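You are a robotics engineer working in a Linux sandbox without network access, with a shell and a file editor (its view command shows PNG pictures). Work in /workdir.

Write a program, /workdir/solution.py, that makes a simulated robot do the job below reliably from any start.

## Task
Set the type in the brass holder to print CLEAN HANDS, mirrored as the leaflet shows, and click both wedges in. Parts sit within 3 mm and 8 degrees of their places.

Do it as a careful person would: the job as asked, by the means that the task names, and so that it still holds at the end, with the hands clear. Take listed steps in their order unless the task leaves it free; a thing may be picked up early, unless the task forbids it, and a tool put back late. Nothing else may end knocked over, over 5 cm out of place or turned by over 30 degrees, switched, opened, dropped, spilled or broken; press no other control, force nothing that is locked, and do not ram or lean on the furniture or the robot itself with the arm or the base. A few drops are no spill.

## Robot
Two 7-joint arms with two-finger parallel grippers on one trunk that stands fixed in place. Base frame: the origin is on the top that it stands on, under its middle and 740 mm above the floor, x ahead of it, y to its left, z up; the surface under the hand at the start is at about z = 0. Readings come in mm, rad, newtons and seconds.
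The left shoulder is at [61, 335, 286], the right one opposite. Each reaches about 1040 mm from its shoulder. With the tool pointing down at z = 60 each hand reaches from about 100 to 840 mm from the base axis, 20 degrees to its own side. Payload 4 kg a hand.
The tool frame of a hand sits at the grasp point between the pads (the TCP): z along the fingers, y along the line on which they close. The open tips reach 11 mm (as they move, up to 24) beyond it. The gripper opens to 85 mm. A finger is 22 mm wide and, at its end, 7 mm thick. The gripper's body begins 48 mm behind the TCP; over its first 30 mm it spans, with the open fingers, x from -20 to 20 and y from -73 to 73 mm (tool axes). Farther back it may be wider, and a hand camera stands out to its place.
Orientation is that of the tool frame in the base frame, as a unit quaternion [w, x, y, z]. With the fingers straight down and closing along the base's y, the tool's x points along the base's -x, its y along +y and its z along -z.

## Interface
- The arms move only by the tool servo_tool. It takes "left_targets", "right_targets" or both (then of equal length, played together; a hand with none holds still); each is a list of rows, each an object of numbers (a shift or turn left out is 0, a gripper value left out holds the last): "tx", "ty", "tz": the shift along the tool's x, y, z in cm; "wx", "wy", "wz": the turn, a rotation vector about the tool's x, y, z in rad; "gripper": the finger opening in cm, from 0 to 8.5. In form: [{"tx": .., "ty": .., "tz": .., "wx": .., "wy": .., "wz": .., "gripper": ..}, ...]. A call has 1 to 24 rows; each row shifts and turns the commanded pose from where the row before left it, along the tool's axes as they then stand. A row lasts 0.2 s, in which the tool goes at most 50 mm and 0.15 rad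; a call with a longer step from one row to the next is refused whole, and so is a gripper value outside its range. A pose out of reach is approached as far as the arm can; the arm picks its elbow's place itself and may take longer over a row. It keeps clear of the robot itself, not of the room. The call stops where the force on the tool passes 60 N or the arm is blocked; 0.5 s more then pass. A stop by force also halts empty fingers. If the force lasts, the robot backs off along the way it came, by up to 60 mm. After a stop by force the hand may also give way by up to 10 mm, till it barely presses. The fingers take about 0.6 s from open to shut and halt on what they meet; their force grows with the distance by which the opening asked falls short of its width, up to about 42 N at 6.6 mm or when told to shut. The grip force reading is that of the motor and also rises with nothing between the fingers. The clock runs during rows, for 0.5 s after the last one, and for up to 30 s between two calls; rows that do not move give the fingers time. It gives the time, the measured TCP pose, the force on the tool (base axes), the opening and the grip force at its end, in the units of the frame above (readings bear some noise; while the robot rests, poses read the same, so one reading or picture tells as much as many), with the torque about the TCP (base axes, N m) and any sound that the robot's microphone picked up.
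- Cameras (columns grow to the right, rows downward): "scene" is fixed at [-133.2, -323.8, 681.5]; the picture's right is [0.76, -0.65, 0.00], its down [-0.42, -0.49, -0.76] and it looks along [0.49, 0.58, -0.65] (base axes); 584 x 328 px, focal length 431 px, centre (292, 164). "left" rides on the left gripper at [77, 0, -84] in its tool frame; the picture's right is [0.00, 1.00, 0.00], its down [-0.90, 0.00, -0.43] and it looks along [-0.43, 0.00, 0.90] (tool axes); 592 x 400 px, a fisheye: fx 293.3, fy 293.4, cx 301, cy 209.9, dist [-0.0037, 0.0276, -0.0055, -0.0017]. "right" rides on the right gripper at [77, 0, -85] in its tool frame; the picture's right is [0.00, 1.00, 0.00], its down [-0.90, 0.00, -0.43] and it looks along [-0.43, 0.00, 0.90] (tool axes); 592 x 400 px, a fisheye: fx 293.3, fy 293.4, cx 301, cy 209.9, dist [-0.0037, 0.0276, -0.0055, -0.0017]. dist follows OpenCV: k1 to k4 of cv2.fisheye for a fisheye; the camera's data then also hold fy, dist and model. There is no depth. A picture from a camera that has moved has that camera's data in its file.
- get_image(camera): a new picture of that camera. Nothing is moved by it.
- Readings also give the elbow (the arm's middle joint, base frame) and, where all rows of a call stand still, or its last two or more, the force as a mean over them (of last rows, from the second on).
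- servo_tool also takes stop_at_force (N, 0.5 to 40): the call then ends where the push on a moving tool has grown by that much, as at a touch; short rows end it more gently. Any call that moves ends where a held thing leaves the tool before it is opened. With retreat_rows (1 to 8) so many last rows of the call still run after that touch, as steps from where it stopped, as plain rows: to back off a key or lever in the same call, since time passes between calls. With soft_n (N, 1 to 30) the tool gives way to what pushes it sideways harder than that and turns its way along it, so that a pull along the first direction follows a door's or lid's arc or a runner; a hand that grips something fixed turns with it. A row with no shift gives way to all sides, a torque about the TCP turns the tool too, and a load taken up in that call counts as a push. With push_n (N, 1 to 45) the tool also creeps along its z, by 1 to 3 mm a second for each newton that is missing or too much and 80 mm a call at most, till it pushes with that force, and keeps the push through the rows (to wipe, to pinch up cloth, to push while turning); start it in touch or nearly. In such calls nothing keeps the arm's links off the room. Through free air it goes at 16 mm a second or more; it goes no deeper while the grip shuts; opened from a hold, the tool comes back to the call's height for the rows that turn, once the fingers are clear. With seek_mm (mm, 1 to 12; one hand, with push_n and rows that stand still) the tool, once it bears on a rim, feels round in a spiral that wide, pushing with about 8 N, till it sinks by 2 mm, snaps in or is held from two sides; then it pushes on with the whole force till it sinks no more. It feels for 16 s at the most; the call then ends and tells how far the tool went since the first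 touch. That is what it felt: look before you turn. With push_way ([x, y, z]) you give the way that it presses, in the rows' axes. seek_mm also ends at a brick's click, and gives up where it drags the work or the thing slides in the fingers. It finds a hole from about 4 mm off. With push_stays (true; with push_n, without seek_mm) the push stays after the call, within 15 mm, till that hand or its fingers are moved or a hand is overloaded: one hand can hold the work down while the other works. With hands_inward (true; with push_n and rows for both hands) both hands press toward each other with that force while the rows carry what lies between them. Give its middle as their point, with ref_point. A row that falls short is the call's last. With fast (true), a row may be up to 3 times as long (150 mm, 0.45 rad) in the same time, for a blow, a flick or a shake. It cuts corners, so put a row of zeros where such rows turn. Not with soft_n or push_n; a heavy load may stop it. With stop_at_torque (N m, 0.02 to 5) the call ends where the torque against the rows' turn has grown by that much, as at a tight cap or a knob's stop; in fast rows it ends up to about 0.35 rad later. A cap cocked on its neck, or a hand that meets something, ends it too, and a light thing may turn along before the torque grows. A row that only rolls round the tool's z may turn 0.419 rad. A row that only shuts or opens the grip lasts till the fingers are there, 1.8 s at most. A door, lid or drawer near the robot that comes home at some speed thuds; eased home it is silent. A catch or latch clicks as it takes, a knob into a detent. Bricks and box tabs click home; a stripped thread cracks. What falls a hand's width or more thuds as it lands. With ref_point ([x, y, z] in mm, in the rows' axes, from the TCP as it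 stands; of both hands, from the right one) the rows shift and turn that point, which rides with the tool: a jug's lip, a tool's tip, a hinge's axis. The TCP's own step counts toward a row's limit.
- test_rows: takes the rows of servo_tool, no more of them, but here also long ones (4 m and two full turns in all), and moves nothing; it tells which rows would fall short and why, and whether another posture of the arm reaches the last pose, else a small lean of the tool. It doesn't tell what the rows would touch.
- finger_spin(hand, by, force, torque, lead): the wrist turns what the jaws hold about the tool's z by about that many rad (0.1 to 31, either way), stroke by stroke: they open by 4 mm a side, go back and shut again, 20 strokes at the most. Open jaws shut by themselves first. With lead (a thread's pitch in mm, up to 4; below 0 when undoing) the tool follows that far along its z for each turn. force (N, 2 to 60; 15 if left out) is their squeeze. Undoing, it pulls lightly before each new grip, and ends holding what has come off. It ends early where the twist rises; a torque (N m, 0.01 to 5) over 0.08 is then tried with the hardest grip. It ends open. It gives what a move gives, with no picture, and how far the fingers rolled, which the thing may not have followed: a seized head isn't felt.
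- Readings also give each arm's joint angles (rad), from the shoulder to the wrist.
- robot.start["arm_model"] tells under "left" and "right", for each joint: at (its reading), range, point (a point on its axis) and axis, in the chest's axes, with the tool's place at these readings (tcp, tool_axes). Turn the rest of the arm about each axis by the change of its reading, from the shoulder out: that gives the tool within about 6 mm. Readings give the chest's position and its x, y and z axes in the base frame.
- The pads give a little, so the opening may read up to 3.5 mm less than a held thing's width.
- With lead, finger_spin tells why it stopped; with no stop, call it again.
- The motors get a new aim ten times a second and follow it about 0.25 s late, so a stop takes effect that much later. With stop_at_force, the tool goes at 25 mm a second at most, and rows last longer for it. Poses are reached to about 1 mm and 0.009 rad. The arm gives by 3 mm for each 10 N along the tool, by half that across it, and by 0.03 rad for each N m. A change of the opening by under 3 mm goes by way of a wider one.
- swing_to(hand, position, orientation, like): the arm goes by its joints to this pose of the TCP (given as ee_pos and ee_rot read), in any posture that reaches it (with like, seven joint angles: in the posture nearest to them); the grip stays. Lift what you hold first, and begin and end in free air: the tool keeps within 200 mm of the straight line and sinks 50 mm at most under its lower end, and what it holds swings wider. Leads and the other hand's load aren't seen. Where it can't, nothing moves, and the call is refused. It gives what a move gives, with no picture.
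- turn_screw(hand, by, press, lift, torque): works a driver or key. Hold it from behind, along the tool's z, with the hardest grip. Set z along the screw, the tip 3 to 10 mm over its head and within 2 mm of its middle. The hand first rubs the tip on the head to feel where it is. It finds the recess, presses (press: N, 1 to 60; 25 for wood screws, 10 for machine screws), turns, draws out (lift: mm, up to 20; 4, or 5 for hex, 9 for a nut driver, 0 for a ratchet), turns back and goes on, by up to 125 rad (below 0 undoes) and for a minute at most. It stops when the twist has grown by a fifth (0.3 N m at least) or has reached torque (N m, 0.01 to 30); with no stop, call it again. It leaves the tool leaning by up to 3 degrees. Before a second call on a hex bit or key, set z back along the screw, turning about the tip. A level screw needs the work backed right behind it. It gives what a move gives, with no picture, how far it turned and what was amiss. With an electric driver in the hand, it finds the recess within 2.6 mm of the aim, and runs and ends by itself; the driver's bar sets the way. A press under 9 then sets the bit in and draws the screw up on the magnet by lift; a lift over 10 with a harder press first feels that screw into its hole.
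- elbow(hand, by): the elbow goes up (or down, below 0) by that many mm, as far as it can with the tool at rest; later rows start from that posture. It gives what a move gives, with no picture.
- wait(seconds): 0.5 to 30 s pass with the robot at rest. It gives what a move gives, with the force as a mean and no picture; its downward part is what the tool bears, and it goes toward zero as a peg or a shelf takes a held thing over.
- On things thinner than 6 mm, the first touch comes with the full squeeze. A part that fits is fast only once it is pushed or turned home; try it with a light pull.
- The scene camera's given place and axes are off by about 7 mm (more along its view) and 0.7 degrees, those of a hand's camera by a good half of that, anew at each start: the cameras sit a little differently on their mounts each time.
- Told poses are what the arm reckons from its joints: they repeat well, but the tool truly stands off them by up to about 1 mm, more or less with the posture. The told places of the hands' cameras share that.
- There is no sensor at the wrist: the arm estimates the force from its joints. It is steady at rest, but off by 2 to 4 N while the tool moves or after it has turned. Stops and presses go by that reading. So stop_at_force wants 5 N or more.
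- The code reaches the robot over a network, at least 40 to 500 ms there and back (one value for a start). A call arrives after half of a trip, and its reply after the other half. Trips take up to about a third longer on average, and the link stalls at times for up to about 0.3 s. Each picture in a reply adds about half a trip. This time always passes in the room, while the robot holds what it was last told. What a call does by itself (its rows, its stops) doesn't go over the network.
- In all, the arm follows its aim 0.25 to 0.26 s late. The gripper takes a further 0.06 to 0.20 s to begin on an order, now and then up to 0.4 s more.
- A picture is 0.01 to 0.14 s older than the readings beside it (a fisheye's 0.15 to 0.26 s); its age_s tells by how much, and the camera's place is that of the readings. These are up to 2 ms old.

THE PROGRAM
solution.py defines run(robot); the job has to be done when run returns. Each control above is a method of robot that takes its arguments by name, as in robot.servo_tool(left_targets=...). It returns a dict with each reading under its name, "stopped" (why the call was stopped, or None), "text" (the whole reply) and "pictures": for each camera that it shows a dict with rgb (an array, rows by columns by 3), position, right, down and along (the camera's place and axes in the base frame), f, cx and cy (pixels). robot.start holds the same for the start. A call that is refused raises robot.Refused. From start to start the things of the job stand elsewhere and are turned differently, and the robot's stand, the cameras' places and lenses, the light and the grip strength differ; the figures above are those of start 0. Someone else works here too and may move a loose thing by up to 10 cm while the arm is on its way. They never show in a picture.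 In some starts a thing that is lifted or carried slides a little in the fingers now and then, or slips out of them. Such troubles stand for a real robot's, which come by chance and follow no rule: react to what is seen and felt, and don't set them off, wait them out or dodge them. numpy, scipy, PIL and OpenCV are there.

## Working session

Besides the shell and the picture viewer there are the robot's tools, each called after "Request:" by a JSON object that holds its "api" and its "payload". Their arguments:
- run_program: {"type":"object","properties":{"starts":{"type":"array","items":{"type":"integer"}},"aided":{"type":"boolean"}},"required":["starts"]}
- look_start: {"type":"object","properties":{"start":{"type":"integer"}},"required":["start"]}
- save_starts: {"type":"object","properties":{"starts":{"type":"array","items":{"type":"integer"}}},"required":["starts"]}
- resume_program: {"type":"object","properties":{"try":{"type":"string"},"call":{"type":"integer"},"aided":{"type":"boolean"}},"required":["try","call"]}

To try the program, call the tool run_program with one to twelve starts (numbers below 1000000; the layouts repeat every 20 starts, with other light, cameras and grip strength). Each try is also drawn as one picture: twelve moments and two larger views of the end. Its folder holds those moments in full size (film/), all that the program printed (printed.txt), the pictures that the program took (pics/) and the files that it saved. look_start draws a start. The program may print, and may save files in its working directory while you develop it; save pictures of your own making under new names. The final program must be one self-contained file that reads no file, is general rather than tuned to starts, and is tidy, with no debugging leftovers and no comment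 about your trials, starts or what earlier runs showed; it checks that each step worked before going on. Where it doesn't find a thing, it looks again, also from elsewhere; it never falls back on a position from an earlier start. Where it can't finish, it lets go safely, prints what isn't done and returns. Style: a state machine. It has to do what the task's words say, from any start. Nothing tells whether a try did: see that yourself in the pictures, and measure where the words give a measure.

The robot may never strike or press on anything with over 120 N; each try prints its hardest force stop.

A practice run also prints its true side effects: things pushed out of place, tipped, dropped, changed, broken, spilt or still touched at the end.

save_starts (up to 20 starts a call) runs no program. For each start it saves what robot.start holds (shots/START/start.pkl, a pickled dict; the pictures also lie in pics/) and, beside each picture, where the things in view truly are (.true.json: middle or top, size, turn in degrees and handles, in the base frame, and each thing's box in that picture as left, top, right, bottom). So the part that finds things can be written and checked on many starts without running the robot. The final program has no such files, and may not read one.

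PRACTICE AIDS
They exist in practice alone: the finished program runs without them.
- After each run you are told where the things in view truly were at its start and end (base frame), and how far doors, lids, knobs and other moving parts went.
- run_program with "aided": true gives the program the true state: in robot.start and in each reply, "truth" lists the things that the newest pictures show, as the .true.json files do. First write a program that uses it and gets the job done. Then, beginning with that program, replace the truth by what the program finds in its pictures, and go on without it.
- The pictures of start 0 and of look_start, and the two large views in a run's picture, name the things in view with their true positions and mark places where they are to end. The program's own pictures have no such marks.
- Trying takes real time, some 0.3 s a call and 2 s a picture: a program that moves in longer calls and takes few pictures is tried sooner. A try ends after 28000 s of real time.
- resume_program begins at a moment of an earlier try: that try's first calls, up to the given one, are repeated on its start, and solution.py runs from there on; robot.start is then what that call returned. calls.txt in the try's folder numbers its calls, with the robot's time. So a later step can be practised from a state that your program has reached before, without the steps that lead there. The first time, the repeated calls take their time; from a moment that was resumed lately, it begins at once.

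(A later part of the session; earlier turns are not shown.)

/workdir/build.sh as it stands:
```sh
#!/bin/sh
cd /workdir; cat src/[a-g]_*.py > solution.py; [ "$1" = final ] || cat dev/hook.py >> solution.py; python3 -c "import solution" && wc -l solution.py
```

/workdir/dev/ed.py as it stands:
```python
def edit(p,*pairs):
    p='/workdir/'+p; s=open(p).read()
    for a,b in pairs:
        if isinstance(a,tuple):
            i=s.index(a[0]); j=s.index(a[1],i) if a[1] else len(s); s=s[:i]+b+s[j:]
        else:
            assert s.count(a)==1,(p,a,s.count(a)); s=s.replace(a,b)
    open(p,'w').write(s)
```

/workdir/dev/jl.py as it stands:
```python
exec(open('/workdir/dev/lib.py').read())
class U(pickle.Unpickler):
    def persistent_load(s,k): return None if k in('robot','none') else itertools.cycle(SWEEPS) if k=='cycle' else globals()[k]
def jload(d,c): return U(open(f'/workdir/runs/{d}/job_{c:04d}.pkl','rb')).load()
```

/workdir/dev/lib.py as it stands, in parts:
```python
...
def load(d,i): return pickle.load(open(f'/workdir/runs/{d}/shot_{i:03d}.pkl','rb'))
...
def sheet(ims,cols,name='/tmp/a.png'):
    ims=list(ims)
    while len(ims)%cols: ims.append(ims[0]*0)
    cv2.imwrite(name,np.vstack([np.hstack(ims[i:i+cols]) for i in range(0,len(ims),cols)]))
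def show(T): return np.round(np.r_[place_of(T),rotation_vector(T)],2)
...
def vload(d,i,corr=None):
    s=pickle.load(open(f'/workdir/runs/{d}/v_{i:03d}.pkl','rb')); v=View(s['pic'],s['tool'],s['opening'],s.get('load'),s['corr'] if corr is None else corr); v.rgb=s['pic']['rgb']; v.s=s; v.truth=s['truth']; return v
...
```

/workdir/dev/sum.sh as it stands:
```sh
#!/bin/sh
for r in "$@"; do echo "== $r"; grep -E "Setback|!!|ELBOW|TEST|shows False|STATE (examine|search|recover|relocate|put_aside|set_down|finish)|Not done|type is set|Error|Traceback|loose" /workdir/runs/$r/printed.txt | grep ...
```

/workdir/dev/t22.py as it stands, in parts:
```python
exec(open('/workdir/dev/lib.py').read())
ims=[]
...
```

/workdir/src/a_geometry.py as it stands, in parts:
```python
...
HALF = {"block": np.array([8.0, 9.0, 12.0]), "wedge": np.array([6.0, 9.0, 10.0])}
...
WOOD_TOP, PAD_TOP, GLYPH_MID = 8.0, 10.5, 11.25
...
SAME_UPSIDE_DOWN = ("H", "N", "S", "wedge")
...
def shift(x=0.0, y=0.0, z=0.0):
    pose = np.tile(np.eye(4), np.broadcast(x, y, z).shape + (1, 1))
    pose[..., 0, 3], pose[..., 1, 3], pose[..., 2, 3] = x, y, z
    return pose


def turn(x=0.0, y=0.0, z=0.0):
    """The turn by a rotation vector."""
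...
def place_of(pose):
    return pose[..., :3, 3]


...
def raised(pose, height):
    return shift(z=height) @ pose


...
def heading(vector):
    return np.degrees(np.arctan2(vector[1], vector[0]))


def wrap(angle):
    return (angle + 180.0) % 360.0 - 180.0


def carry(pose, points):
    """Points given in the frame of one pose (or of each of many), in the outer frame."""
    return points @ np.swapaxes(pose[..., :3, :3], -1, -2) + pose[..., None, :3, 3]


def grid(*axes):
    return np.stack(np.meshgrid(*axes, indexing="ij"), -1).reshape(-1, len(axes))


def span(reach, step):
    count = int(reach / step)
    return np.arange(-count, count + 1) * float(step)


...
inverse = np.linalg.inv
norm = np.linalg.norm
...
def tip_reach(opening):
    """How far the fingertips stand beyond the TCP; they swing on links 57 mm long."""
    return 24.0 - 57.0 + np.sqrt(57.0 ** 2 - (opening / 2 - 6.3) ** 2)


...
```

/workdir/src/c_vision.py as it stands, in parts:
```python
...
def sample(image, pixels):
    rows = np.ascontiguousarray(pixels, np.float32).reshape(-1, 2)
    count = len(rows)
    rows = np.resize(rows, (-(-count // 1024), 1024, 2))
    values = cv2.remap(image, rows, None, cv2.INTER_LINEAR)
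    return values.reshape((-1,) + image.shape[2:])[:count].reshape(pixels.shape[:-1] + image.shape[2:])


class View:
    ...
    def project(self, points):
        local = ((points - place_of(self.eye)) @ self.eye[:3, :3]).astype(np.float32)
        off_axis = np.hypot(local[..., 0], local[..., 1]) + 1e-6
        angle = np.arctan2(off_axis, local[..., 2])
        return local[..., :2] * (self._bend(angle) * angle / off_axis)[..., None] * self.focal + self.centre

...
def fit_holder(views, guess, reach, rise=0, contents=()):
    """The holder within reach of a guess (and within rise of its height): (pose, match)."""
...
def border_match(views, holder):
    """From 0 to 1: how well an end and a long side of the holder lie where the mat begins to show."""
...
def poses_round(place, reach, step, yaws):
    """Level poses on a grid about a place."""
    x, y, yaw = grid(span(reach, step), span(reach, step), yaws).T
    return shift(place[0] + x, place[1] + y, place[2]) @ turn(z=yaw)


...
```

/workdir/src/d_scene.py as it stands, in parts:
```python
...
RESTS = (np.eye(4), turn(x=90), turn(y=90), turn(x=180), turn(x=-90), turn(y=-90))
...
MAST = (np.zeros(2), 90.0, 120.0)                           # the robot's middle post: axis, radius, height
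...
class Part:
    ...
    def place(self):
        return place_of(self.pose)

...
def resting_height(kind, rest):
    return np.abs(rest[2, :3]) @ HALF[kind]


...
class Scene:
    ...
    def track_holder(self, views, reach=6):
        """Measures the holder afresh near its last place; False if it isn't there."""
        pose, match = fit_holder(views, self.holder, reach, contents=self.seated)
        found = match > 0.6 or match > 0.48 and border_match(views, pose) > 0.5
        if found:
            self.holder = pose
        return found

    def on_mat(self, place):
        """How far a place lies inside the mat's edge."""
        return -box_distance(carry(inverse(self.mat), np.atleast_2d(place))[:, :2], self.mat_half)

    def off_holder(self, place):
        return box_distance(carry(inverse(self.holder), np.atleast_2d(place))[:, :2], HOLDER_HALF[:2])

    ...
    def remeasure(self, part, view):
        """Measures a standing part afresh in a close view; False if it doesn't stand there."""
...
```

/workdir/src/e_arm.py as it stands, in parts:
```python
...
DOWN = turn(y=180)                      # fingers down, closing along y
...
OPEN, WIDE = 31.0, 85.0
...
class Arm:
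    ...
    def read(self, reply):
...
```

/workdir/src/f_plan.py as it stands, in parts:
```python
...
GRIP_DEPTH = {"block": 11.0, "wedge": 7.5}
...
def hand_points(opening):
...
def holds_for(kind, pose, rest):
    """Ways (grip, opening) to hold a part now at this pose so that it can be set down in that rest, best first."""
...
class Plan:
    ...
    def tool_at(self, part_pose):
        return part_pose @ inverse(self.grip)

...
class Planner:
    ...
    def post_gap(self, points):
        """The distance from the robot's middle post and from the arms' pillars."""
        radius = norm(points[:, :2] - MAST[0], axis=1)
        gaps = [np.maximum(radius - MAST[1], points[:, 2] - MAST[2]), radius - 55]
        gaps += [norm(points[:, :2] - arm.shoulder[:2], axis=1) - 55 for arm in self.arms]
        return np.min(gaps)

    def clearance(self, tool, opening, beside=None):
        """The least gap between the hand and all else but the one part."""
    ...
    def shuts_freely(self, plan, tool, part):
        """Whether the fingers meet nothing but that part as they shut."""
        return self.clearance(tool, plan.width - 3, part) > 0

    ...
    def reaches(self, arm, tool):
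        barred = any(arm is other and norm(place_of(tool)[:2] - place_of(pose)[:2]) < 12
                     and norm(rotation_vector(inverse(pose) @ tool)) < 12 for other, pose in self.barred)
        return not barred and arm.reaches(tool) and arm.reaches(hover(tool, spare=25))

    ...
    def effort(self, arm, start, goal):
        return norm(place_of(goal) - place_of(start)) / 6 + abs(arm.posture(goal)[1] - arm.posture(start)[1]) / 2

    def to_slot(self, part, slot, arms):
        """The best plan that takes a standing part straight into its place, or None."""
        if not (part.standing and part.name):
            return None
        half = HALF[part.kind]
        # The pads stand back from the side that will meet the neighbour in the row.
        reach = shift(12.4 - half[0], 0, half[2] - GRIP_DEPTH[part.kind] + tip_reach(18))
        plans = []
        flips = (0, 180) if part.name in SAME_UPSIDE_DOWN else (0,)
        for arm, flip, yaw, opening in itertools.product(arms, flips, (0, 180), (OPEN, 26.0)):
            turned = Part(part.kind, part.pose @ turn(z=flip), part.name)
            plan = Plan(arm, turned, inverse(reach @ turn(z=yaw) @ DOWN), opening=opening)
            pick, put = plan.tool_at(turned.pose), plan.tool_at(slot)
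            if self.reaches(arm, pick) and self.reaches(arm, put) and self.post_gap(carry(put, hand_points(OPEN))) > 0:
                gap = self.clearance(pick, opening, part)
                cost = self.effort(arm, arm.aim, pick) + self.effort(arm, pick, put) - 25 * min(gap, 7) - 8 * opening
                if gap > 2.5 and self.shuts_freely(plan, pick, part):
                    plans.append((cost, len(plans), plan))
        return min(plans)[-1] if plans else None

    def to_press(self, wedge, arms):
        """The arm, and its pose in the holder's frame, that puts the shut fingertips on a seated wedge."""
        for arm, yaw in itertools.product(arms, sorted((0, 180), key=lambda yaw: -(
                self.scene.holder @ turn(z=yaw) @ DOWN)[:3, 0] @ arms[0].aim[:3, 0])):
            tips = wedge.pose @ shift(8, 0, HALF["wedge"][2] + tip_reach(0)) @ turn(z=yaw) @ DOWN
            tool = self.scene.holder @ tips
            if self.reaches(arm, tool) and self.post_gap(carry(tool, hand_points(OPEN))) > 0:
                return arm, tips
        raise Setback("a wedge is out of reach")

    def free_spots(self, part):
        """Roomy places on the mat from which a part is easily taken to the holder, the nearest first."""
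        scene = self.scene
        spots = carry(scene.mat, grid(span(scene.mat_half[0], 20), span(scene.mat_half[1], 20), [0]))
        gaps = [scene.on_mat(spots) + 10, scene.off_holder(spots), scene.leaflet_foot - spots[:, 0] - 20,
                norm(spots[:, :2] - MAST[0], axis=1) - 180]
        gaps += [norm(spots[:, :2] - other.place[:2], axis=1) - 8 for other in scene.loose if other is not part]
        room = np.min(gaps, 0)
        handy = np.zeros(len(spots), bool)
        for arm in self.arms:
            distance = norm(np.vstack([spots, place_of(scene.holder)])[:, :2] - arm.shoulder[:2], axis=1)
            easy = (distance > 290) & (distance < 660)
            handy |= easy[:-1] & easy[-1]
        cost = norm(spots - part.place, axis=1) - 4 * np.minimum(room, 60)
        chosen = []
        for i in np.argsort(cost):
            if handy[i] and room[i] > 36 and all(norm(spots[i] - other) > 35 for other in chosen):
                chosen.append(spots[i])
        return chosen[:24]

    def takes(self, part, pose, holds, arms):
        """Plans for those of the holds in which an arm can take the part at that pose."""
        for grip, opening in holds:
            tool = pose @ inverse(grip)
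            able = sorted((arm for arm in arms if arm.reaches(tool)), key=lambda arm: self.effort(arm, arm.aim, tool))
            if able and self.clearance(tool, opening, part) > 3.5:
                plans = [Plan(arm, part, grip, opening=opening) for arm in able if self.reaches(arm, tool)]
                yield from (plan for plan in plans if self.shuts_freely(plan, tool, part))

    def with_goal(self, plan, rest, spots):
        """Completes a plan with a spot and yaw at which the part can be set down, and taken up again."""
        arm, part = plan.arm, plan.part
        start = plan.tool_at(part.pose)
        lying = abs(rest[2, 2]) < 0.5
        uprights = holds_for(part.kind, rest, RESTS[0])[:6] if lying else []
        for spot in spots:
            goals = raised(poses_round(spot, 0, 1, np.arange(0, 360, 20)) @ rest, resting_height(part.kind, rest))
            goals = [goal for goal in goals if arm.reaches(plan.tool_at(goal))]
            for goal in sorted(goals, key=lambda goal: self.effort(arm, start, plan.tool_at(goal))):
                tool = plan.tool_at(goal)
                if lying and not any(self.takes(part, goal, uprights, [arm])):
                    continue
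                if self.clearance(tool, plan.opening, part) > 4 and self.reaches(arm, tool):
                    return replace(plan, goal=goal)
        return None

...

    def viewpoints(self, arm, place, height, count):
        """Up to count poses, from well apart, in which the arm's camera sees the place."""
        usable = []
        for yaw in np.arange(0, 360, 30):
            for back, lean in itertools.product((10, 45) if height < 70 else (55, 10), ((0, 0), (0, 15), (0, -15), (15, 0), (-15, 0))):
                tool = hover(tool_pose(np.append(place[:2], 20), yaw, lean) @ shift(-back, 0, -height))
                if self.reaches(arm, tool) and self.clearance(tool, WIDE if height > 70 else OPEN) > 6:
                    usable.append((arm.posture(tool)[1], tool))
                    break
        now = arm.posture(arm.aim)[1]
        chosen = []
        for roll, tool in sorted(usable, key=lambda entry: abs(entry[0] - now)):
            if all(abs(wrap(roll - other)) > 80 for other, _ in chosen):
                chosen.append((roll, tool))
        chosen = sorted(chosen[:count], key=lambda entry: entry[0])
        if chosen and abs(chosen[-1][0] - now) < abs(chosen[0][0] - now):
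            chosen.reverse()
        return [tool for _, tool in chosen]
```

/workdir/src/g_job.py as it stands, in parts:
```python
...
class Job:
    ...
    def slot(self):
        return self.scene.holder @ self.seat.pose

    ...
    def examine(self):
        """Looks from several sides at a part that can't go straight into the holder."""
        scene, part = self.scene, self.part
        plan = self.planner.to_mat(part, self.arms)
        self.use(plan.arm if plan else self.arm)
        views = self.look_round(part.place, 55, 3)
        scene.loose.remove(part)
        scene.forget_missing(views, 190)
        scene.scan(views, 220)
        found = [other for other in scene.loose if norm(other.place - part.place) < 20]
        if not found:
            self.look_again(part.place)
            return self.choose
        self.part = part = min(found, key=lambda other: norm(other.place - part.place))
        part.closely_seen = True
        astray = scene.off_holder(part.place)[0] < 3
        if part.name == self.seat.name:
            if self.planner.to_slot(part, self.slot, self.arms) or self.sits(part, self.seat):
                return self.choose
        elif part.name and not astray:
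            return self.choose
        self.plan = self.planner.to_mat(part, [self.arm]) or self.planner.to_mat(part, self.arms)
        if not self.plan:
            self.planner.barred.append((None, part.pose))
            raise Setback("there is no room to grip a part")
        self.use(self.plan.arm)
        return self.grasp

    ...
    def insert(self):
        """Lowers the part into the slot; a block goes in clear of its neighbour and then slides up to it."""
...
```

```bash
cd /workdir && cat > /tmp/e.py <<'E'
import sys; sys.path.insert(0,'dev')
from ed import edit
edit('src/d_scene.py',
 ('''        found = match > 0.6 or match > 0.48 and border_match(views, pose) > 0.5
''','''        if norm(place_of(pose - self.holder)) > 3:
            pose, match = fit_holder(views, pose, reach, contents=self.seated)
        found = match > 0.48 and border_match(views, pose) > 0.4
'''))
edit('src/f_plan.py',
 (('    def to_slot(self, part, slot, arms):','    def to_press('),'''    def slot_plans(self, part, pose, slot, arms):
        """The plans, as (cost, plan), that take a part standing at that pose straight into its place."""
        half = HALF[part.kind]
        # The pads stand back from the side that will meet the neighbour in the row.
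        reach = shift(12.4 - half[0], 0, half[2] - GRIP_DEPTH[part.kind] + tip_reach(18))
        flips = (0, 180) if part.name in SAME_UPSIDE_DOWN else (0,)
        for arm, flip, yaw, opening in itertools.product(arms, flips, (0, 180), (OPEN, 26.0)):
            turned = Part(part.kind, pose @ turn(z=flip), part.name)
            plan = Plan(arm, turned, inverse(reach @ turn(z=yaw) @ DOWN), opening=opening)
            pick, put = plan.tool_at(turned.pose), plan.tool_at(slot)
            if self.reaches(arm, pick) and self.reaches(arm, put) and self.post_gap(carry(put, hand_points(OPEN))) > 0:
                gap = self.clearance(pick, opening, part)
                cost = self.effort(arm, arm.aim, pick) + self.effort(arm, pick, put) - 25 * min(gap, 7) - 8 * opening
                if gap > 2.5 and self.shuts_freely(plan, pick, part):
                    yield cost, plan

    def to_slot(self, part, slot, arms):
        """The best plan that takes a part straight into its place, or None."""
        plans = self.slot_plans(part, part.pose, slot, arms) if part.standing and part.name else ()
        return min(plans, key=lambda entry: entry[0], default=(0, None))[1]

'''),
 (('    def free_spots(self, part):','    def takes('),'''    def free_spots(self, part):
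        """Roomy places on the mat other than the part's own, the nearest first."""
        scene = self.scene
        spots = carry(scene.mat, grid(span(scene.mat_half[0], 20), span(scene.mat_half[1], 20), [0]))
        gaps = [scene.on_mat(spots) + 10, scene.off_holder(spots), scene.leaflet_foot - spots[:, 0] - 20,
                norm(spots[:, :2] - MAST[0], axis=1) - 180]
        gaps += [norm(spots[:, :2] - other.place[:2], axis=1) - 8 for other in scene.loose if other is not part]
        room = np.min(gaps, 0)
        distance = norm(spots[:, :2] - part.place[:2], axis=1)
        chosen = []
        for i in np.argsort(distance - 4 * np.minimum(room, 60)):
            if room[i] > 36 and distance[i] > 25 and all(norm(spots[i] - other) > 35 for other in chosen):
                chosen.append(spots[i])
        return chosen

'''),
 (('    def with_goal(self, plan, rest, spots):','    def viewpoints('),'''    def with_goal(self, plan, rest, spots, slot=None):
        """Completes a plan with a spot and yaw for setting the part down, from which it can go on toward the slot."""
        arm, part = plan.arm, plan.part
        start = plan.tool_at(part.pose)
        uprights = holds_for(part.kind, rest, RESTS[0])[:6] if abs(rest[2, 2]) < 0.5 else []

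        def leads_on(goal):
            if uprights:
                return any(self.takes(part, goal, uprights, [arm]))
            return slot is None or rest[2, 2] < 0 or any(self.slot_plans(part, goal, slot, self.arms))

        for spot in spots:
            goals = raised(poses_round(spot, 0, 1, np.arange(0, 360, 20)) @ rest, resting_height(part.kind, rest))
            goals = [goal for goal in goals if arm.reaches(plan.tool_at(goal))]
            for goal in sorted(goals, key=lambda goal: self.effort(arm, start, plan.tool_at(goal))):
                tool = plan.tool_at(goal)
                if self.reaches(arm, tool) and leads_on(goal) and self.clearance(tool, plan.opening, part) > 4:
                    return replace(plan, goal=goal)
        return None

    def to_mat(self, part, slot, arms):
        """A plan that sets the part down on a free spot, as near to upright as one move can get it."""
        spots = self.free_spots(part)
        for rest in sorted(RESTS, key=lambda rest: -round(rest[2, 2])):
            for plan in itertools.islice(self.takes(part, part.pose, holds_for(part.kind, part.pose, rest), arms), 6):
                plan = self.with_goal(plan, rest, spots, slot)
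                if plan:
                    return plan
        return None

'''))
edit('src/g_job.py',
 ('plan = self.planner.to_mat(part, self.arms)\n        self.use','plan = self.planner.to_mat(part, self.slot, self.arms)\n        self.use'),
 ('self.planner.to_mat(part, [self.arm]) or self.planner.to_mat(part, self.arms)','self.planner.to_mat(part, self.slot, [self.arm]) or self.planner.to_mat(part, self.slot, self.arms)'))
E
python3 /tmp/e.py; cat > dev/t19.py <<'E'
exec(open('/workdir/dev/jl.py').read())
for d,c in (('017_start7',283),('017_start7',314),('017_start7',172),('017_start9',307),('017_start9',334),('017_start9',449),('017_start9',478),('017_start3',118),('017_start6',315)):
    job,nm=jload(d,c); P=job.planner; part=job.part; t=time.time(); pl=P.to_mat(part,job.slot,job.arms)
    print(d,c,nm,part.name,show(part.pose),pl and (pl.arm.side,show(pl.goal)),round(time.time()-t,2))
E
python3 dev/t19.py; grep -n -B3 -A40 "STATE examine call 141" runs/017_start6/printed.txt | grep -v "mv " | cut -c1-170 | head -20; grep -n "loose" runs/017_start6/printed.txt | head -1 | cut -c1-700
```

```text
017_start7 283 examine S [ 200.7  -109.44   18.      0.      0.    -40.4 ] ('left', array([229., -75.,  18.,   0.,   0., -40.])) 0.14
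017_start7 314 examine S [ 209. -115.   18.    0.    0.  140.] ('left', array([229., -95.,  18.,   0.,   0., 140.])) 0.07
017_start7 172 examine L [174.49 291.61  18.     0.     0.   -78.59] ('right', array([209., 285.,  18.,   0.,   0., -80.])) 0.06
017_start9 307 examine None [ 170.78   38.85    8.   -122.45    9.92  122.45] ('right', array([ 238.5 ,  104.5 ,   14.  , -116.4 ,   20.53,  116.4 ])) 0.25
017_start9 334 examine None [ 238.5   104.5    14.   -116.4    20.53  116.4 ] ('right', array([258.5, 124.5,  18. ,   0. ,   0. , 160. ])) 0.07
017_start9 449 examine None [ 173.39 -125.87    8.    103.67   38.41 -103.67] ('left', array([ 238.5 , -135.5 ,   14.  ,  116.4 ,   20.53, -116.4 ])) 0.28
017_start9 478 examine None [ 238.5  -135.5    14.    116.4    20.53 -116.4 ] ('left', array([ 258.5, -155.5,   18. ,   -0. ,   -0. , -160. ])) 0.08
017_start3 118 examine A [456.91 173.27  18.     0.     0.    67.45] ('right', array([418.5, 174. ,  18. ,   0. ,   0. ,  80. ])) 0.07
017_start6 315 examine N [ 497.88 -164.81   18.     -0.     -0.    -90.78] ('right', array([ 460. , -164.5,   18. ,   -0. ,   -0. , -100. ])) 0.07
130-    pic 28 left verify
131-    shows True A True A 0.93 [ 1.2 -0.1  0.   0.   0.  -1.1]
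132-STATE choose call 141 t 195 3 ('A', [413.0, 169.0, 18.0])
133:STATE examine call 141 t 195 3 (None, [477.0, 86.0, 22.0])
135-    pic 29 left examine
138-    pic 30 left examine
141-    pic 31 left examine
142-    part E [477.1  83.3  18.    0.    0.  158.8] 0.93
143-      truth E [477.0, 85.0, 18.0] 158.0 0 est-true [ 0.1 -1.7  0. ]
144-STATE choose call 154 t 210 3 ('E', [477.0, 83.0, 18.0])
145-STATE approach call 154 t 210 3 ('E', [477.0, 83.0, 18.0])
147-    pic 32 left approach
148-    part E [476.6  83.9  18.    0.    0.  157.1] 0.92
149-      truth E [477.0, 85.0, 18.0] 158.0 0 est-true [-0.4 -1.1  0. ]
150-STATE grasp call 157 t 213 3 ('E', [477.0, 84.0, 18.0])
154-STATE bring call 161 t 221 3 ('E', [477.0, 84.0, 18.0])
157-    pic 33 left bring
158-    held d [-1.45  0.45 -0.79] [-0.   0.4  0.2] match 1.2 holder [304.5  32.5  22.2   0.    0.  -89.6]
159-      truth E [324.0, 31.0, 60.0] -90.0 0 est-true [ 0.5 -2.2  0.5]
160-STATE insert call 166 t 226 3 ('E', [477.0, 84.0, 18.0])
54:    loose [('Y', [399, -94, 18], 0.92), ('D', [392, 37, 18], 0.92), ('N', [468, -75, 18], 0.9), ('S', [475, 32, 18], 0.88), ('A', [414, 169, 18], 0.94), ('wedge', [460, -116, 16], 0.88), ('heart', [222, 52, 18], 0.94), ('T', [342, 163, 18], 0.92), ('A', [340, 315, 18], 0.92), ('N', [498, -165, 18], 0.92), ('L', [238, 101, 18], 0.92), ('heart', [227, -26, 18], 0.96), (None, [477, 86, 22], 0.76), (None, [365, -216, 18], 0.6), ('C', [369, -58, 18], 0.89), ('wedge', [399, 284, 16], 0.85)] hints []
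```

```bash
cd /workdir && python3 - <<'E'
s=open('dev/hook.py').read()
s=s.replace("_n=[0];","""import builtins as _bi
def print(*a):
    with open('log.txt','a') as f: _bi.print(*a,file=f)
    if str(a[0]).startswith(('Setback','Not done','The ','>>')): _bi.print(*a)
_n=[0];""",1)
open('dev/hook.py','w').write(s)
E
sed -i 's#/printed.txt#/log.txt#g' dev/sum.sh; ./build.sh
```

```text
1723 solution.py
```

Request:
{"api": "run_program", "payload": {"starts": [7,8,11,12,15], "aided": true}}

```text
start 7: the program ran to its end; ended at 729 s after 627 calls; force stops 0; side effects: none; picture: runs/018_start7/film.png
truly, at the start (base frame, mm): heart type block middle [373.0, -147.0, 18.0], turned 70.0 degrees; letter n type block middle [196.0, -182.0, 18.0], turned -132.0 degrees; letter a type block middle [147.0, 183.0, 18.0], turned -31.0 degrees; letter e type block middle [372.0, 8.0, 18.0], turned -151.0 degrees; letter l type block middle [175.0, 292.0, 18.0], turned -76.0 degrees; letter c type block middle [386.0, 342.0, 18.0], turned -93.0 degrees; letter s type block middle [202.0, -109.0, 18.0], turned 140.0 degrees; letter d type block middle [316.0, 140.0, 18.0], turned -15.0 degrees; letter n type block middle [194.0, -58.0, 18.0], turned 157.0 degrees; letter a type block middle [315.0, -186.0, 18.0], turned -127.0 degrees; letter h type block middle [377.0, -196.0, 18.0], turned 85.0 degrees; heart type block middle [172.0, 78.0, 18.0], turned 100.0 degrees; locking wedge middle [410.0, 94.0, 16.0], turned -31.0 degrees; locking wedge middle [185.0, 177.0, 16.0], turned -118.0 degrees; stamp leaflet middle [598.0, 88.0, 133.0], turned -90.0 degrees; letter y type block middle [348.0, -46.0, 18.0], turned -87.0 degrees
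truly, at the end (base frame, mm): heart type block middle [234.0, 51.0, 24.0], turned -90.0 degrees; letter n type block middle [234.0, 99.0, 24.0], turned -90.0 degrees; letter a type block middle [274.0, 99.0, 24.0], turned -90.0 degrees; letter e type block middle [274.0, 83.0, 24.0], turned -90.0 degrees; letter l type block middle [274.0, 67.0, 24.0], turned -90.0 degrees; letter c type block middle [274.0, 51.0, 24.0], turned -90.0 degrees; letter s type block middle [234.0, 131.0, 24.0], turned 90.0 degrees; letter d type block middle [234.0, 115.0, 24.0], turned -90.0 degrees; letter n type block middle [274.0, 115.0, 24.0], turned 90.0 degrees; letter a type block middle [234.0, 83.0, 24.0], turned -90.0 degrees; letter h type block middle [234.0, 67.0, 24.0], turned 90.0 degrees; heart type block middle [274.0, 131.0, 24.0], turned -90.0 degrees; locking wedge middle [234.0, 36.0, 22.0], turned -90.0 degrees; locking wedge middle [274.0, 36.0, 22.0], turned -91.0 degrees; letter t type block middle [291.0, 214.0, 18.0], turned -90.0 degrees; green work mat middle [309.0, 84.0, 3.0], turned -90.0 degrees
Setback: the part slipped out
Setback: stopped in row 1 (right hand): the held thing left the tool; the commanded pose is now the measured one
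Setback: the part slipped out
Setback: stopped in row 3 (left hand): the held thing left the tool; the commanded pose is now the measured one
Setback: the part slipped out
The type is set and both wedges have clicked in.

start 8: the program ran to its end; ended at 575 s after 524 calls; force stops 0; side effects: none; picture: runs/018_start8/film.png
truly, at the start (base frame, mm): heart type block middle [451.0, -91.0, 18.0], turned 178.0 degrees; letter n type block middle [368.0, -103.0, 18.0], turned -109.0 degrees; letter a type block middle [483.0, 160.0, 18.0], turned -166.0 degrees; letter e type block middle [254.0, 356.0, 18.0], turned -108.0 degrees; letter l type block middle [453.0, 233.0, 18.0], turned 162.0 degrees; letter c type block middle [223.0, 134.0, 18.0], turned 37.0 degrees; letter s type block middle [212.0, 39.0, 18.0], turned -124.0 degrees; letter d type block middle [298.0, 368.0, 18.0], turned 176.0 degrees; letter n type block middle [416.0, 157.0, 18.0], turned 37.0 degrees; letter a type block middle [285.0, -198.0, 18.0], turned -108.0 degrees; letter h type block middle [500.0, 118.0, 18.0], turned -121.0 degrees; heart type block middle [217.0, 211.0, 18.0], turned -20.0 degrees; locking wedge middle [244.0, -43.0, 16.0], turned -149.0 degrees; locking wedge middle [362.0, 164.0, 16.0], turned 4.0 degrees; letter t type block middle [341.0, 214.0, 18.0], turned -90.0 degrees; green work mat middle [359.0, 84.0, 3.0], turned -90.0 degrees
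truly, at the end (base frame, mm): heart type block middle [284.0, 51.0, 24.0], turned -90.0 degrees; letter n type block middle [284.0, 99.0, 24.0], turned -90.0 degrees; letter a type block middle [324.0, 99.0, 24.0], turned -90.0 degrees; letter e type block middle [324.0, 83.0, 24.0], turned -90.0 degrees; letter l type block middle [324.0, 67.0, 24.0], turned -90.0 degrees; letter c type block middle [324.0, 51.0, 24.0], turned -90.0 degrees; letter s type block middle [284.0, 131.0, 24.0], turned -90.0 degrees; letter d type block middle [284.0, 115.0, 24.0], turned -90.0 degrees; letter n type block middle [324.0, 115.0, 24.0], turned 90.0 degrees; letter a type block middle [284.0, 83.0, 24.0], turned -90.0 degrees; letter h type block middle [284.0, 67.0, 24.0], turned -90.0 degrees; heart type block middle [324.0, 131.0, 24.0], turned -90.0 degrees; locking wedge middle [324.0, 36.0, 22.0], turned -90.0 degrees; locking wedge middle [284.0, 36.0, 22.0], turned -90.0 degrees; letter t type block middle [341.0, 214.0, 18.0], turned -90.0 degrees; green work mat middle [359.0, 84.0, 3.0], turned -90.0 degrees
Setback: stopped in row 8 (left hand): the force on the tool changed by as much as was asked; the commanded pose now lies on the row's line, as far along as the tool got
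The type is set and both wedges have clicked in.

start 11: the program ran to its end; ended at 683 s after 488 calls; force stops 0; side effects: none; picture: runs/018_start11/film.png
truly, at the start (base frame, mm): heart type block middle [284.0, -101.0, 18.0], turned -146.0 degrees; letter n type block middle [405.0, -46.0, 18.0], turned -88.0 degrees; letter a type block middle [497.0, -69.0, 18.0], turned 121.0 degrees; letter e type block middle [458.0, 185.0, 18.0], turned 5.0 degrees; letter l type block middle [330.0, 132.0, 18.0], turned 158.0 degrees; letter c type block middle [304.0, 270.0, 18.0], turned -159.0 degrees; letter s type block middle [243.0, -189.0, 18.0], turned -89.0 degrees; letter d type block middle [439.0, 70.0, 18.0], turned 120.0 degrees; letter n type block middle [469.0, -111.0, 18.0], turned -82.0 degrees; letter a type block middle [237.0, 142.0, 18.0], turned 153.0 degrees; letter h type block middle [502.0, 84.0, 18.0], turned -145.0 degrees; heart type block middle [392.0, 128.0, 18.0], turned 23.0 degrees; locking wedge middle [216.0, 98.0, 16.0], turned -166.0 degrees; locking wedge middle [224.0, -81.0, 16.0], turned -77.0 degrees; letter t type block middle [341.0, 164.0, 18.0], turned -90.0 degrees; green work mat middle [359.0, 34.0, 3.0], turned -90.0 degrees
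truly, at the end (base frame, mm): heart type block middle [284.0, 1.0, 24.0], turned -90.0 degrees; letter n type block middle [324.0, 65.0, 24.0], turned -90.0 degrees; letter a type block middle [284.0, 33.0, 24.0], turned -90.0 degrees; letter e type block middle [324.0, 33.0, 24.0], turned -90.0 degrees; letter l type block middle [324.0, 17.0, 24.0], turned -90.0 degrees; letter c type block middle [324.0, 1.0, 24.0], turned -90.0 degrees; letter s type block middle [284.0, 81.0, 24.0], turned -90.0 degrees; letter d type block middle [284.0, 65.0, 24.0], turned -90.0 degrees; letter n type block middle [284.0, 49.0, 24.0], turned -90.0 degrees; letter a type block middle [324.0, 49.0, 24.0], turned -90.0 degrees; letter h type block middle [284.0, 17.0, 24.0], turned -90.0 degrees; heart type block middle [324.0, 81.0, 24.0], turned -90.0 degrees; locking wedge middle [324.0, -14.0, 22.0], turned 90.0 degrees; locking wedge middle [284.0, -14.0, 22.0], turned -90.0 degrees; letter t type block middle [341.0, 164.0, 18.0], turned -90.0 degrees; letter y type block middle [398.0, -96.0, 18.0], turned -87.0 degrees
The type is set and both wedges have clicked in.

start 12: the program ran to its end; ended at 549 s after 458 calls; force stops 0; side effects: none; picture: runs/018_start12/film.png
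truly, at the start (base frame, mm): heart type block middle [140.0, -38.0, 18.0], turned 40.0 degrees; letter n type block middle [433.0, 32.0, 18.0], turned -1.0 degrees; letter a type block middle [280.0, 290.0, 18.0], turned -3.0 degrees; letter e type block middle [385.0, 146.0, 18.0], turned -75.0 degrees; letter l type block middle [347.0, 81.0, 18.0], turned -94.0 degrees; letter c type block middle [367.0, 288.0, 18.0], turned 156.0 degrees; letter s type block middle [197.0, -301.0, 18.0], turned 104.0 degrees; letter d type block middle [427.0, -17.0, 18.0], turned 121.0 degrees; letter n type block middle [264.0, -309.0, 18.0], turned -105.0 degrees; letter a type block middle [337.0, -95.0, 18.0], turned -18.0 degrees; letter h type block middle [388.0, -186.0, 18.0], turned -163.0 degrees; heart type block middle [424.0, 196.0, 18.0], turned -32.0 degrees; locking wedge middle [228.0, 181.0, 16.0], turned -19.0 degrees; locking wedge middle [288.0, 217.0, 16.0], turned -27.0 degrees; stamp leaflet middle [599.0, -8.0, 133.0], turned -91.0 degrees; letter y type block middle [348.0, -146.0, 18.0], turned -87.0 degrees
truly, at the end (base frame, mm): heart type block middle [274.0, 31.0, 24.0], turned -90.0 degrees; letter n type block middle [274.0, 15.0, 24.0], turned -90.0 degrees; letter a type block middle [234.0, -17.0, 24.0], turned -90.0 degrees; letter e type block middle [274.0, -17.0, 24.0], turned -90.0 degrees; letter l type block middle [274.0, -33.0, 24.0], turned -90.0 degrees; letter c type block middle [274.0, -49.0, 24.0], turned -90.0 degrees; letter s type block middle [234.0, 31.0, 24.0], turned 90.0 degrees; letter d type block middle [234.0, 15.0, 24.0], turned -90.0 degrees; letter n type block middle [234.0, -1.0, 24.0], turned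 -90.0 degrees; letter a type block middle [274.0, -1.0, 24.0], turned -90.0 degrees; letter h type block middle [234.0, -33.0, 24.0], turned -90.0 degrees; heart type block middle [234.0, -49.0, 24.0], turned -90.0 degrees; locking wedge middle [274.0, -64.0, 22.0], turned -90.0 degrees; locking wedge middle [234.0, -64.0, 22.0], turned -90.0 degrees; letter y type block middle [348.0, -146.0, 18.0], turned -87.0 degrees; letter t type block middle [291.0, 114.0, 18.0], turned -90.0 degrees
The type is set and both wedges have clicked in.

start 15: the program ran to its end; ended at 530 s after 475 calls; force stops 0; side effects: none; picture: runs/018_start15/film.png
truly, at the start (base frame, mm): heart type block middle [430.0, -104.0, 18.0], turned -120.0 degrees; letter n type block middle [385.0, 61.0, 18.0], turned 146.0 degrees; letter a type block middle [189.0, 28.0, 18.0], turned 171.0 degrees; letter e type block middle [318.0, -46.0, 18.0], turned -12.0 degrees; letter l type block middle [160.0, -134.0, 18.0], turned 85.0 degrees; letter c type block middle [181.0, 72.0, 18.0], turned 83.0 degrees; letter s type block middle [315.0, -109.0, 18.0], turned 32.0 degrees; letter d type block middle [231.0, 101.0, 18.0], turned -65.0 degrees; letter n type block middle [240.0, -256.0, 18.0], turned -180.0 degrees; letter a type block middle [382.0, -271.0, 18.0], turned -70.0 degrees; letter h type block middle [278.0, -310.0, 18.0], turned 8.0 degrees; heart type block middle [368.0, 250.0, 18.0], turned -140.0 degrees; locking wedge middle [327.0, 53.0, 16.0], turned -73.0 degrees; locking wedge middle [408.0, -69.0, 16.0], turned -5.0 degrees; stamp leaflet middle [595.0, -6.0, 133.0], turned -90.0 degrees; letter t type block middle [291.0, 114.0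, 18.0], turned -90.0 degrees
truly, at the end (base frame, mm): heart type block middle [274.0, 31.0, 24.0], turned -90.0 degrees; letter n type block middle [274.0, 15.0, 24.0], turned 90.0 degrees; letter a type block middle [274.0, -1.0, 24.0], turned -90.0 degrees; letter e type block middle [274.0, -17.0, 24.0], turned -90.0 degrees; letter l type block middle [274.0, -33.0, 24.0], turned -90.0 degrees; letter c type block middle [274.0, -49.0, 24.0], turned -90.0 degrees; letter s type block middle [234.0, 31.0, 24.0], turned 90.0 degrees; letter d type block middle [234.0, 15.0, 24.0], turned -90.0 degrees; letter n type block middle [234.0, -1.0, 24.0], turned -90.0 degrees; letter a type block middle [234.0, -17.0, 24.0], turned -90.0 degrees; letter h type block middle [234.0, -33.0, 24.0], turned 90.0 degrees; heart type block middle [234.0, -49.0, 24.0], turned -90.0 degrees; locking wedge middle [274.0, -64.0, 22.0], turned -90.0 degrees; locking wedge middle [234.0, -64.0, 22.0], turned -90.0 degrees; letter y type block middle [348.0, -146.0, 18.0], turned -87.0 degrees; letter t type block middle [291.0, 114.0, 18.0], turned -90.0 degrees
Setback: a pose is out of reach
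Setback: the part slipped out
The type is set and both wedges have clicked in.
```

```bash
cd /workdir; grep -B5 -A3 "Setback: the part slipped" runs/018_start7/log.txt | cut -c1-140; echo ======; grep -B9 -A16 "Setback" runs/018_start8/log.txt | cut -c1-170; echo =====; grep -B7 -A1 "Setback" runs/018_start15/log.txt | cut -c1-330
```

```text
    mv r 320.2 [181.5 170.4  58.4] e [-0.1  0.9 -0. ] [ 0.  -0.3  0. ] F [-0.  0.  0.] w 30.7
    mv r 321.7 [181.5 170.4  42.4] e [ 1.1 -0.  -0.7] [ 0.1  0.1 -0. ] F [2. 2. 0.] w 30.7
    mv r 325.1 [182.  170.4  84.6] e [-0.2 -0.3 -0.4] [0.1 0.1 0. ] F [-2.  0.  1.] w 18.0
STATE bring call 266 t 325 6 ('wedge', [185.0, 176.0, 16.0])
    mv r 326.9 [273.3  30.5  84.6] e [-0.1  0.3 -0.1] [0.1 0.1 0. ] F [-2.  2. -0.] w 0.0 j [ 72  33  19 110 -16  39  46] [  38. -150.] el [
Setback: the part slipped out
STATE recover call 268 t 327 6 ('wedge', [185.0, 176.0, 16.0])
    !! right 329.4 stopped in row 1 (right hand): the held thing left the tool; the commanded pose is now the measured one
    mv r 329.4 [273.   30.3  84.2] e [0.  0.  0.1] [ 0.  0. -0.] F [0. 0. 0.] w 0.0
--
    mv l 442.2 [ 201.3 -108.2   81.6] e [-0.6 -0.6  0.1] [-0.1 -0.   0.4] F [ 2.  0. -2.] w 16.1
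STATE set_down call 371 t 442 7 ('S', [202.0, -108.0, 18.0])
    mv l 443.4 [228.6 -75.5  81.6] e [ 0.3  0.4 -0.3] [ 0.   0.  -0.1] F [-0.  0.  0.] w 16.1
    !! left 445.7 stopped in row 7 (left hand): the force on the tool changed by as much as was asked; the commanded pose now lies on the ro
    mv l 445.7 [228.6 -75.5  50.6] e [ 0.1 -0.6  3.4] [-0.   0.1 -0.1] F [ 2. -2.  1.] w 0.0
Setback: the part slipped out
STATE recover call 374 t 446 7 ('S', [202.0, -108.0, 18.0])
    !! left 448.5 stopped in row 3 (left hand): the held thing left the tool; the commanded pose is now the measured one
    mv l 448.5 [228.9 -75.9  71. ] e [ -1.    0.2 -12.6] [0. 0. 0.] F [2. 0. 2.] w 0.0
--
    mv l 556.3 [ 311.9 -189.4   42.9] e [-0.2  0.1  0.1] [ 0.1 -0.1  0.1] F [1. 1. 3.] w 30.7
    mv l 559.9 [ 311.8 -189.3   83.8] e [-0.6  0.  -0.6] [ 0.  -0.1  0. ] F [-2. -1. -1.] w 18.0
STATE bring call 469 t 560 10 ('A', [315.0, -186.0, 18.0])
    !! left 562.0 stopped in row 7 (left hand): the held thing left the tool; the commanded pose is now the measured one
    mv l 562.0 [233.7  79.3  83.8] e [ 22.8 -74.5  -1. ] [ -0.2  -0.3 -11.2] F [-1. -2.  0.] w 0.0 j [  50   30  -12  117   11   34 -148] [ 
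Setback: the part slipped out
STATE recover call 471 t 562 10 ('A', [315.0, -186.0, 18.0])
    mv l 564.5 [256.4   4.   82.9] e [0.1 0.  0. ] [ 0. -0.  0.] F [ 0. -0.  0.] w 0.0
    mv l 566.1 [230.  -39.1 110. ] e [-0.6  0.5  0. ] [ 0. -0.  0.] F [2. 0. 2.] w 85.2 j [  52   30  -18  110   13   42 -138] [ 41. -55.] e
======
    mv l 405.2 [285.3  94.2  84.3] e [-0.4  0.3 -0.6] [ 0.3 -0.2  0. ] F [ 2. -2. -0.] w 18.4 j [  75   28   38  128  -30   34 -105] [ 29. -42.] el [118 140 657]
    pic 57 left bring
    held d [-0.23  1.17  0.74] [-0.2  1.2  0.6] match 1.13 holder [305.6  83.6  21.6   0.    0.  -89.7]
      truth N [285.0, 100.0, 59.0] -89.0 5 est-true [ 1.1 -0.5 -1.3]
STATE insert call 365 t 405 9 ('N', [370.0, -104.0, 18.0])
    mv l 406.5 [284.5  90.4  78.7] e [0.4 0.  0.4] [-0.2 -0.  -0.1] F [ 0. -1.  1.] w 18.4
    mv l 408.1 [284.5  90.4  62.7] e [ 0.1 -0.1 -0.5] [-0.2 -0.  -0.1] F [2. 1. 1.] w 18.4
    !! left 410.5 stopped in row 8 (left hand): the force on the tool changed by as much as was asked; the commanded pose now lies on the row's line, as far along as the 
    mv l 410.5 [284.5  90.4  51.7] e [-0.1 -0.3  6.4] [-0.1 -0.  -0. ] F [-1.  2.  0.] w 18.4
Setback: stopped in row 8 (left hand): the force on the tool changed by as much as was asked; the commanded pose now lies on the row's line, as far along as the tool got
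STATE recover call 368 t 410 9 ('N', [370.0, -104.0, 18.0])
    mv l 413.8 [284.6  89.8  85.2] e [0.5 0.5 0.3] [-0. -0.  0.] F [-1. -0. -1.] w 18.0
    mat [358.5  85.    6.    0.    0.   90. ] [399. 170.] holder [305.6  83.6  21.6   0.    0.  -89.7] [array([ 0.7,  3.8, -2.9, -0.6, -0.2, -0.9]), array([ -1.3,   5.1, 
    loose [('T', [342, 213, 18], 0.92), ('wedge', [363, 163, 16], 0.83), ('Y', [398, -46, 18], 0.93), ('heart', [451, -91, 18], 0.93), ('H', [503, 118, 18], 0.87), ('A', 
STATE bring call 370 t 414 9 ('N', [370.0, -104.0, 18.0])
    mv l 414.8 [284.5  94.4  85.1] e [-0.5  0.4 -0.2] [ 0.2  0.3 -0. ] F [ 1. -1. -2.] w 18.0
    pic 58 left bring
    held d [-0.1   0.82  0.93] [ 0.1 -0.4 -0.6] match 1.13 holder [305.3  84.4  20.8   0.    0.  -89.6]
      truth N [284.0, 100.0, 59.0] -89.0 0 est-true [ 1.7 -0.9 -1.2]
STATE insert call 373 t 415 9 ('N', [370.0, -104.0, 18.0])
    mv l 416.1 [283.2  91.   78.9] e [ 0.8  0.3 -0.1] [ 0.2 -0.  -0.1] F [ 1. -0. -2.] w 18.0
    mv l 417.5 [283.2  91.   62.9] e [-0.5 -0.3 -0.3] [-0.3 -0.2  0. ] F [-0.  1. -2.] w 18.0
    mv l 419.7 [283.2  91.   51.9] e [-0.  -0.6 -0.4] [0.1 0.1 0. ] F [ 0. -1.  2.] w 18.0
    mv l 421.1 [283.2  96.   50.9] e [-0.1 -1.9  0.2] [-0.1 -0.  -0.1] F [ 0. -6.  1.] w 18.0
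    mv l 423.2 [283.1  95.1  71.1] e [-0.   0.7 -0.4] [-0.2 -0.  -0. ] F [-0. -2.  1.] w 25.6
STATE verify call 379 t 423 9 ('N', [370.0, -104.0, 18.0])
=====
    shows True N True N 0.95 [   0.     0.1    0.    -0.    -0.  -179.7]
STATE choose call 321 t 363 10 ('N', [241.0, -257.0, 18.0])
STATE approach call 321 t 363 10 ('A', [383.0, -272.0, 18.0])
    TEST left [ 233.8   20.5   79.8 -126.7  126.5    1.6] [ 384.1 -275.9   76.9 -147.1  103.7    0. ] [ 25.  40. -52. 119.  46.  45. -17.] left hand would fall short: row 8 (row 8: the arm would meet the other arm; short by 14.0 mm and 0.017 rad; no clear posture reaches the last pose from here; it does with the tool turned by [
    !! left 366.1 left hand out of reach, approached as far as the arm can: row 1
    ELBOW left [305. 225. 612.] [190. 175. 655.] [-0.2 -0.2 -0.2]
    TEST left [ 233.8   20.7   79.5 -126.7  126.5    1.6] [ 384.1 -275.9   76.9 -147.1  103.7    0. ] [ 52.  29. -12. 120.  12.  33.  17.] left hand would fall short: row 8 (row 8: the arm would meet the other arm; short by 10.0 mm and 0.017 rad; no clear posture reaches the last pose from here; it does with the tool turned by [
Setback: a pose is out of reach
STATE recover call 326 t 366 10 ('A', [383.0, -272.0, 18.0])
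--
STATE grasp call 337 t 378 10 ('A', [384.0, -272.0, 18.0])
    mv r 379.6 [ 385.2 -276.6   58.9] e [ 0.3 -0.5 -0.2] [-0.2  0.1  0.1] F [ 1. -1.  1.] w 31.6
    mv r 381.0 [ 385.2 -276.6   42.9] e [-0.4 -0.2 -0.4] [ 0.  -0.2 -0.1] F [0. 0. 0.] w 31.6
    mv r 384.6 [ 385.  -276.7   83.8] e [0.8 0.9 1. ] [ 0.  -0.1 -0. ] F [-0. -0. -1.] w 18.0
STATE bring call 341 t 385 10 ('A', [384.0, -272.0, 18.0])
    !! right 387.2 stopped in row 8 (right hand): the held thing left the tool; the commanded pose is now the measured one
    mv r 387.2 [233.9 -21.9  83.8] e [-1.9 -0.2  0.4] [-0.4  0.2  0. ] F [ 2. -1.  1.] w 0.0 j [ 81  28  28 122 -23  35  53] [  32. -150.] el [  96 -130  654]
Setback: the part slipped out
STATE recover call 343 t 387 10 ('A', [384.0, -272.0, 18.0])
```

```bash
cd /workdir && cat > dev/t23.py <<'E'
exec(open('/workdir/dev/lib.py').read())
F={}; keys=set()
g=grid(span(9,.25),span(10,.25),[GLYPH_MID])
for f in sorted(glob.glob('/workdir/runs/01[178]_*/v_*.pkl')):
    s=pickle.load(open(f,'rb'))
    if s['tag']!='approach' or not s['truth'] or s['plan'][1] not in('N','S','H'): continue
    v=vload(f.split('/')[-2],int(f[-7:-4])); p=Part('block',s['plan'][3])
    if not Scene().remeasure(p,v): continue
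    t=min(s['truth'],key=lambda t:norm(p.place-t['centre'])); keys|=set(t)
    P=p.pose if abs(wrap(heading(p.pose[:3,0])-t['yaw']))<90 else p.pose@turn(z=180)
    a=sample(v.red,v.project(carry(P,g))).reshape(73,81).T[::-1]; F.setdefault(p.name,[]).append((a-a.mean())/a.std())
ims=[]
for k,a in F.items():
    m=np.mean(a,0); d=m-m[::-1,::-1]; print(k,len(a),np.abs(d[14:-14,12:-12]).max().round(2))
    ims+= [cv2.resize(np.clip(128+55*x,0,255).astype(np.uint8),None,fx=3,fy=3) for x in(m,d)]
print(keys); sheet(ims,6)
E
python3 dev/t23.py
```

```text
N 29 0.21
S 14 0.33
H 14 0.26
{'size', 'tilt', 'centre', 'name', 'yaw', 'foot_top_z'}
```

View /tmp/a.png

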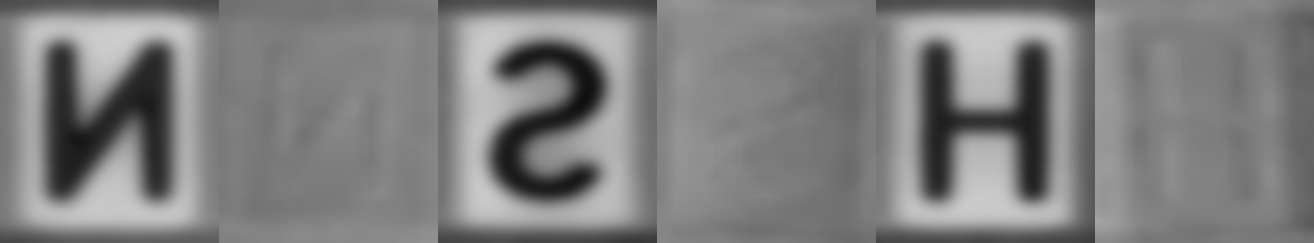

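```bash
cd /workdir && for r in 018_start7 018_start15; do echo == $r; grep -A48 "Setback: the part slipped" runs/$r/log.txt | grep -E "Setback|STATE (rec|ex|se|in|ap|gr|put)|part |truth|shows" | cut -c1-130 | awk '/STATE insert/{skip=1} /Setback: the part/{skip=0} !skip'; done; grep -c . runs/018_start7/log.txt; grep -h cpu runs/018*/log.txt | sort -k2 -n | tail -3
```

```text
== 018_start7
Setback: the part slipped out
STATE recover call 268 t 327 6 ('wedge', [185.0, 176.0, 16.0])
Setback: stopped in row 1 (right hand): the held thing left the tool; the commanded pose is now the measured one
STATE recover call 270 t 329 6 ('wedge', [185.0, 176.0, 16.0])
STATE inspect call 287 t 346 6 ('wedge', [185.0, 176.0, 16.0])
STATE examine call 295 t 354 6 ('wedge', [233.0, 74.0, 23.0])
    part wedge [233.3  73.2  26.3  32.3 -46.2 -86.8] 0.87
      truth wedge [234.0, 74.0, 26.0] -96.0 51 est-true [-0.7 -0.8  0.3]
STATE grasp call 308 t 365 6 ('wedge', [233.0, 73.0, 26.0])
STATE set_down call 316 t 378 6 ('wedge', [233.0, 73.0, 26.0])
Setback: the part slipped out
STATE recover call 374 t 446 7 ('S', [202.0, -108.0, 18.0])
Setback: stopped in row 3 (left hand): the held thing left the tool; the commanded pose is now the measured one
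STATE recover call 376 t 448 7 ('S', [202.0, -108.0, 18.0])
STATE approach call 393 t 467 7 ('S', [230.0, -74.0, 18.0])
    part S [229.7 -76.   18.    0.    0.  139.7] 0.94
      truth S [230.0, -75.0, 18.0] 140.0 0 est-true [-0.3 -1.   0. ]
STATE grasp call 400 t 476 7 ('S', [230.0, -76.0, 18.0])
      truth S [234.0, 133.0, 59.0] 90.0 1 est-true [-0.9 -1.5  0.1]
Setback: the part slipped out
STATE recover call 471 t 562 10 ('A', [315.0, -186.0, 18.0])
STATE search call 486 t 576 10 ('A', [315.0, -186.0, 18.0])
STATE approach call 522 t 608 10 ('A', [304.0, -163.0, 18.0])
    part A [ 303.8 -163.    18.    -0.    -0.  -123. ] 0.92
      truth A [305.0, -162.0, 18.0] -122.0 0 est-true [-1.2 -1.   0. ]
STATE grasp call 525 t 611 10 ('A', [304.0, -163.0, 18.0])
== 018_start15
Setback: the part slipped out
STATE recover call 343 t 387 10 ('A', [384.0, -272.0, 18.0])
STATE approach call 360 t 402 10 ('A', [307.0, -138.0, 18.0])
    part A [ 305.  -137.1   18.     0.     0.   -77.8] 0.87
      truth A [304.0, -137.0, 18.0] -79.0 0 est-true [ 1.  -0.1  0. ]
STATE grasp call 365 t 406 10 ('A', [305.0, -137.0, 18.0])
      truth A [233.0, -18.0, 59.0] -89.0 2 est-true [ 0.5  0.6 -0.5]
644
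    cpu 20.0
    cpu 20.1
    cpu 21.9
```

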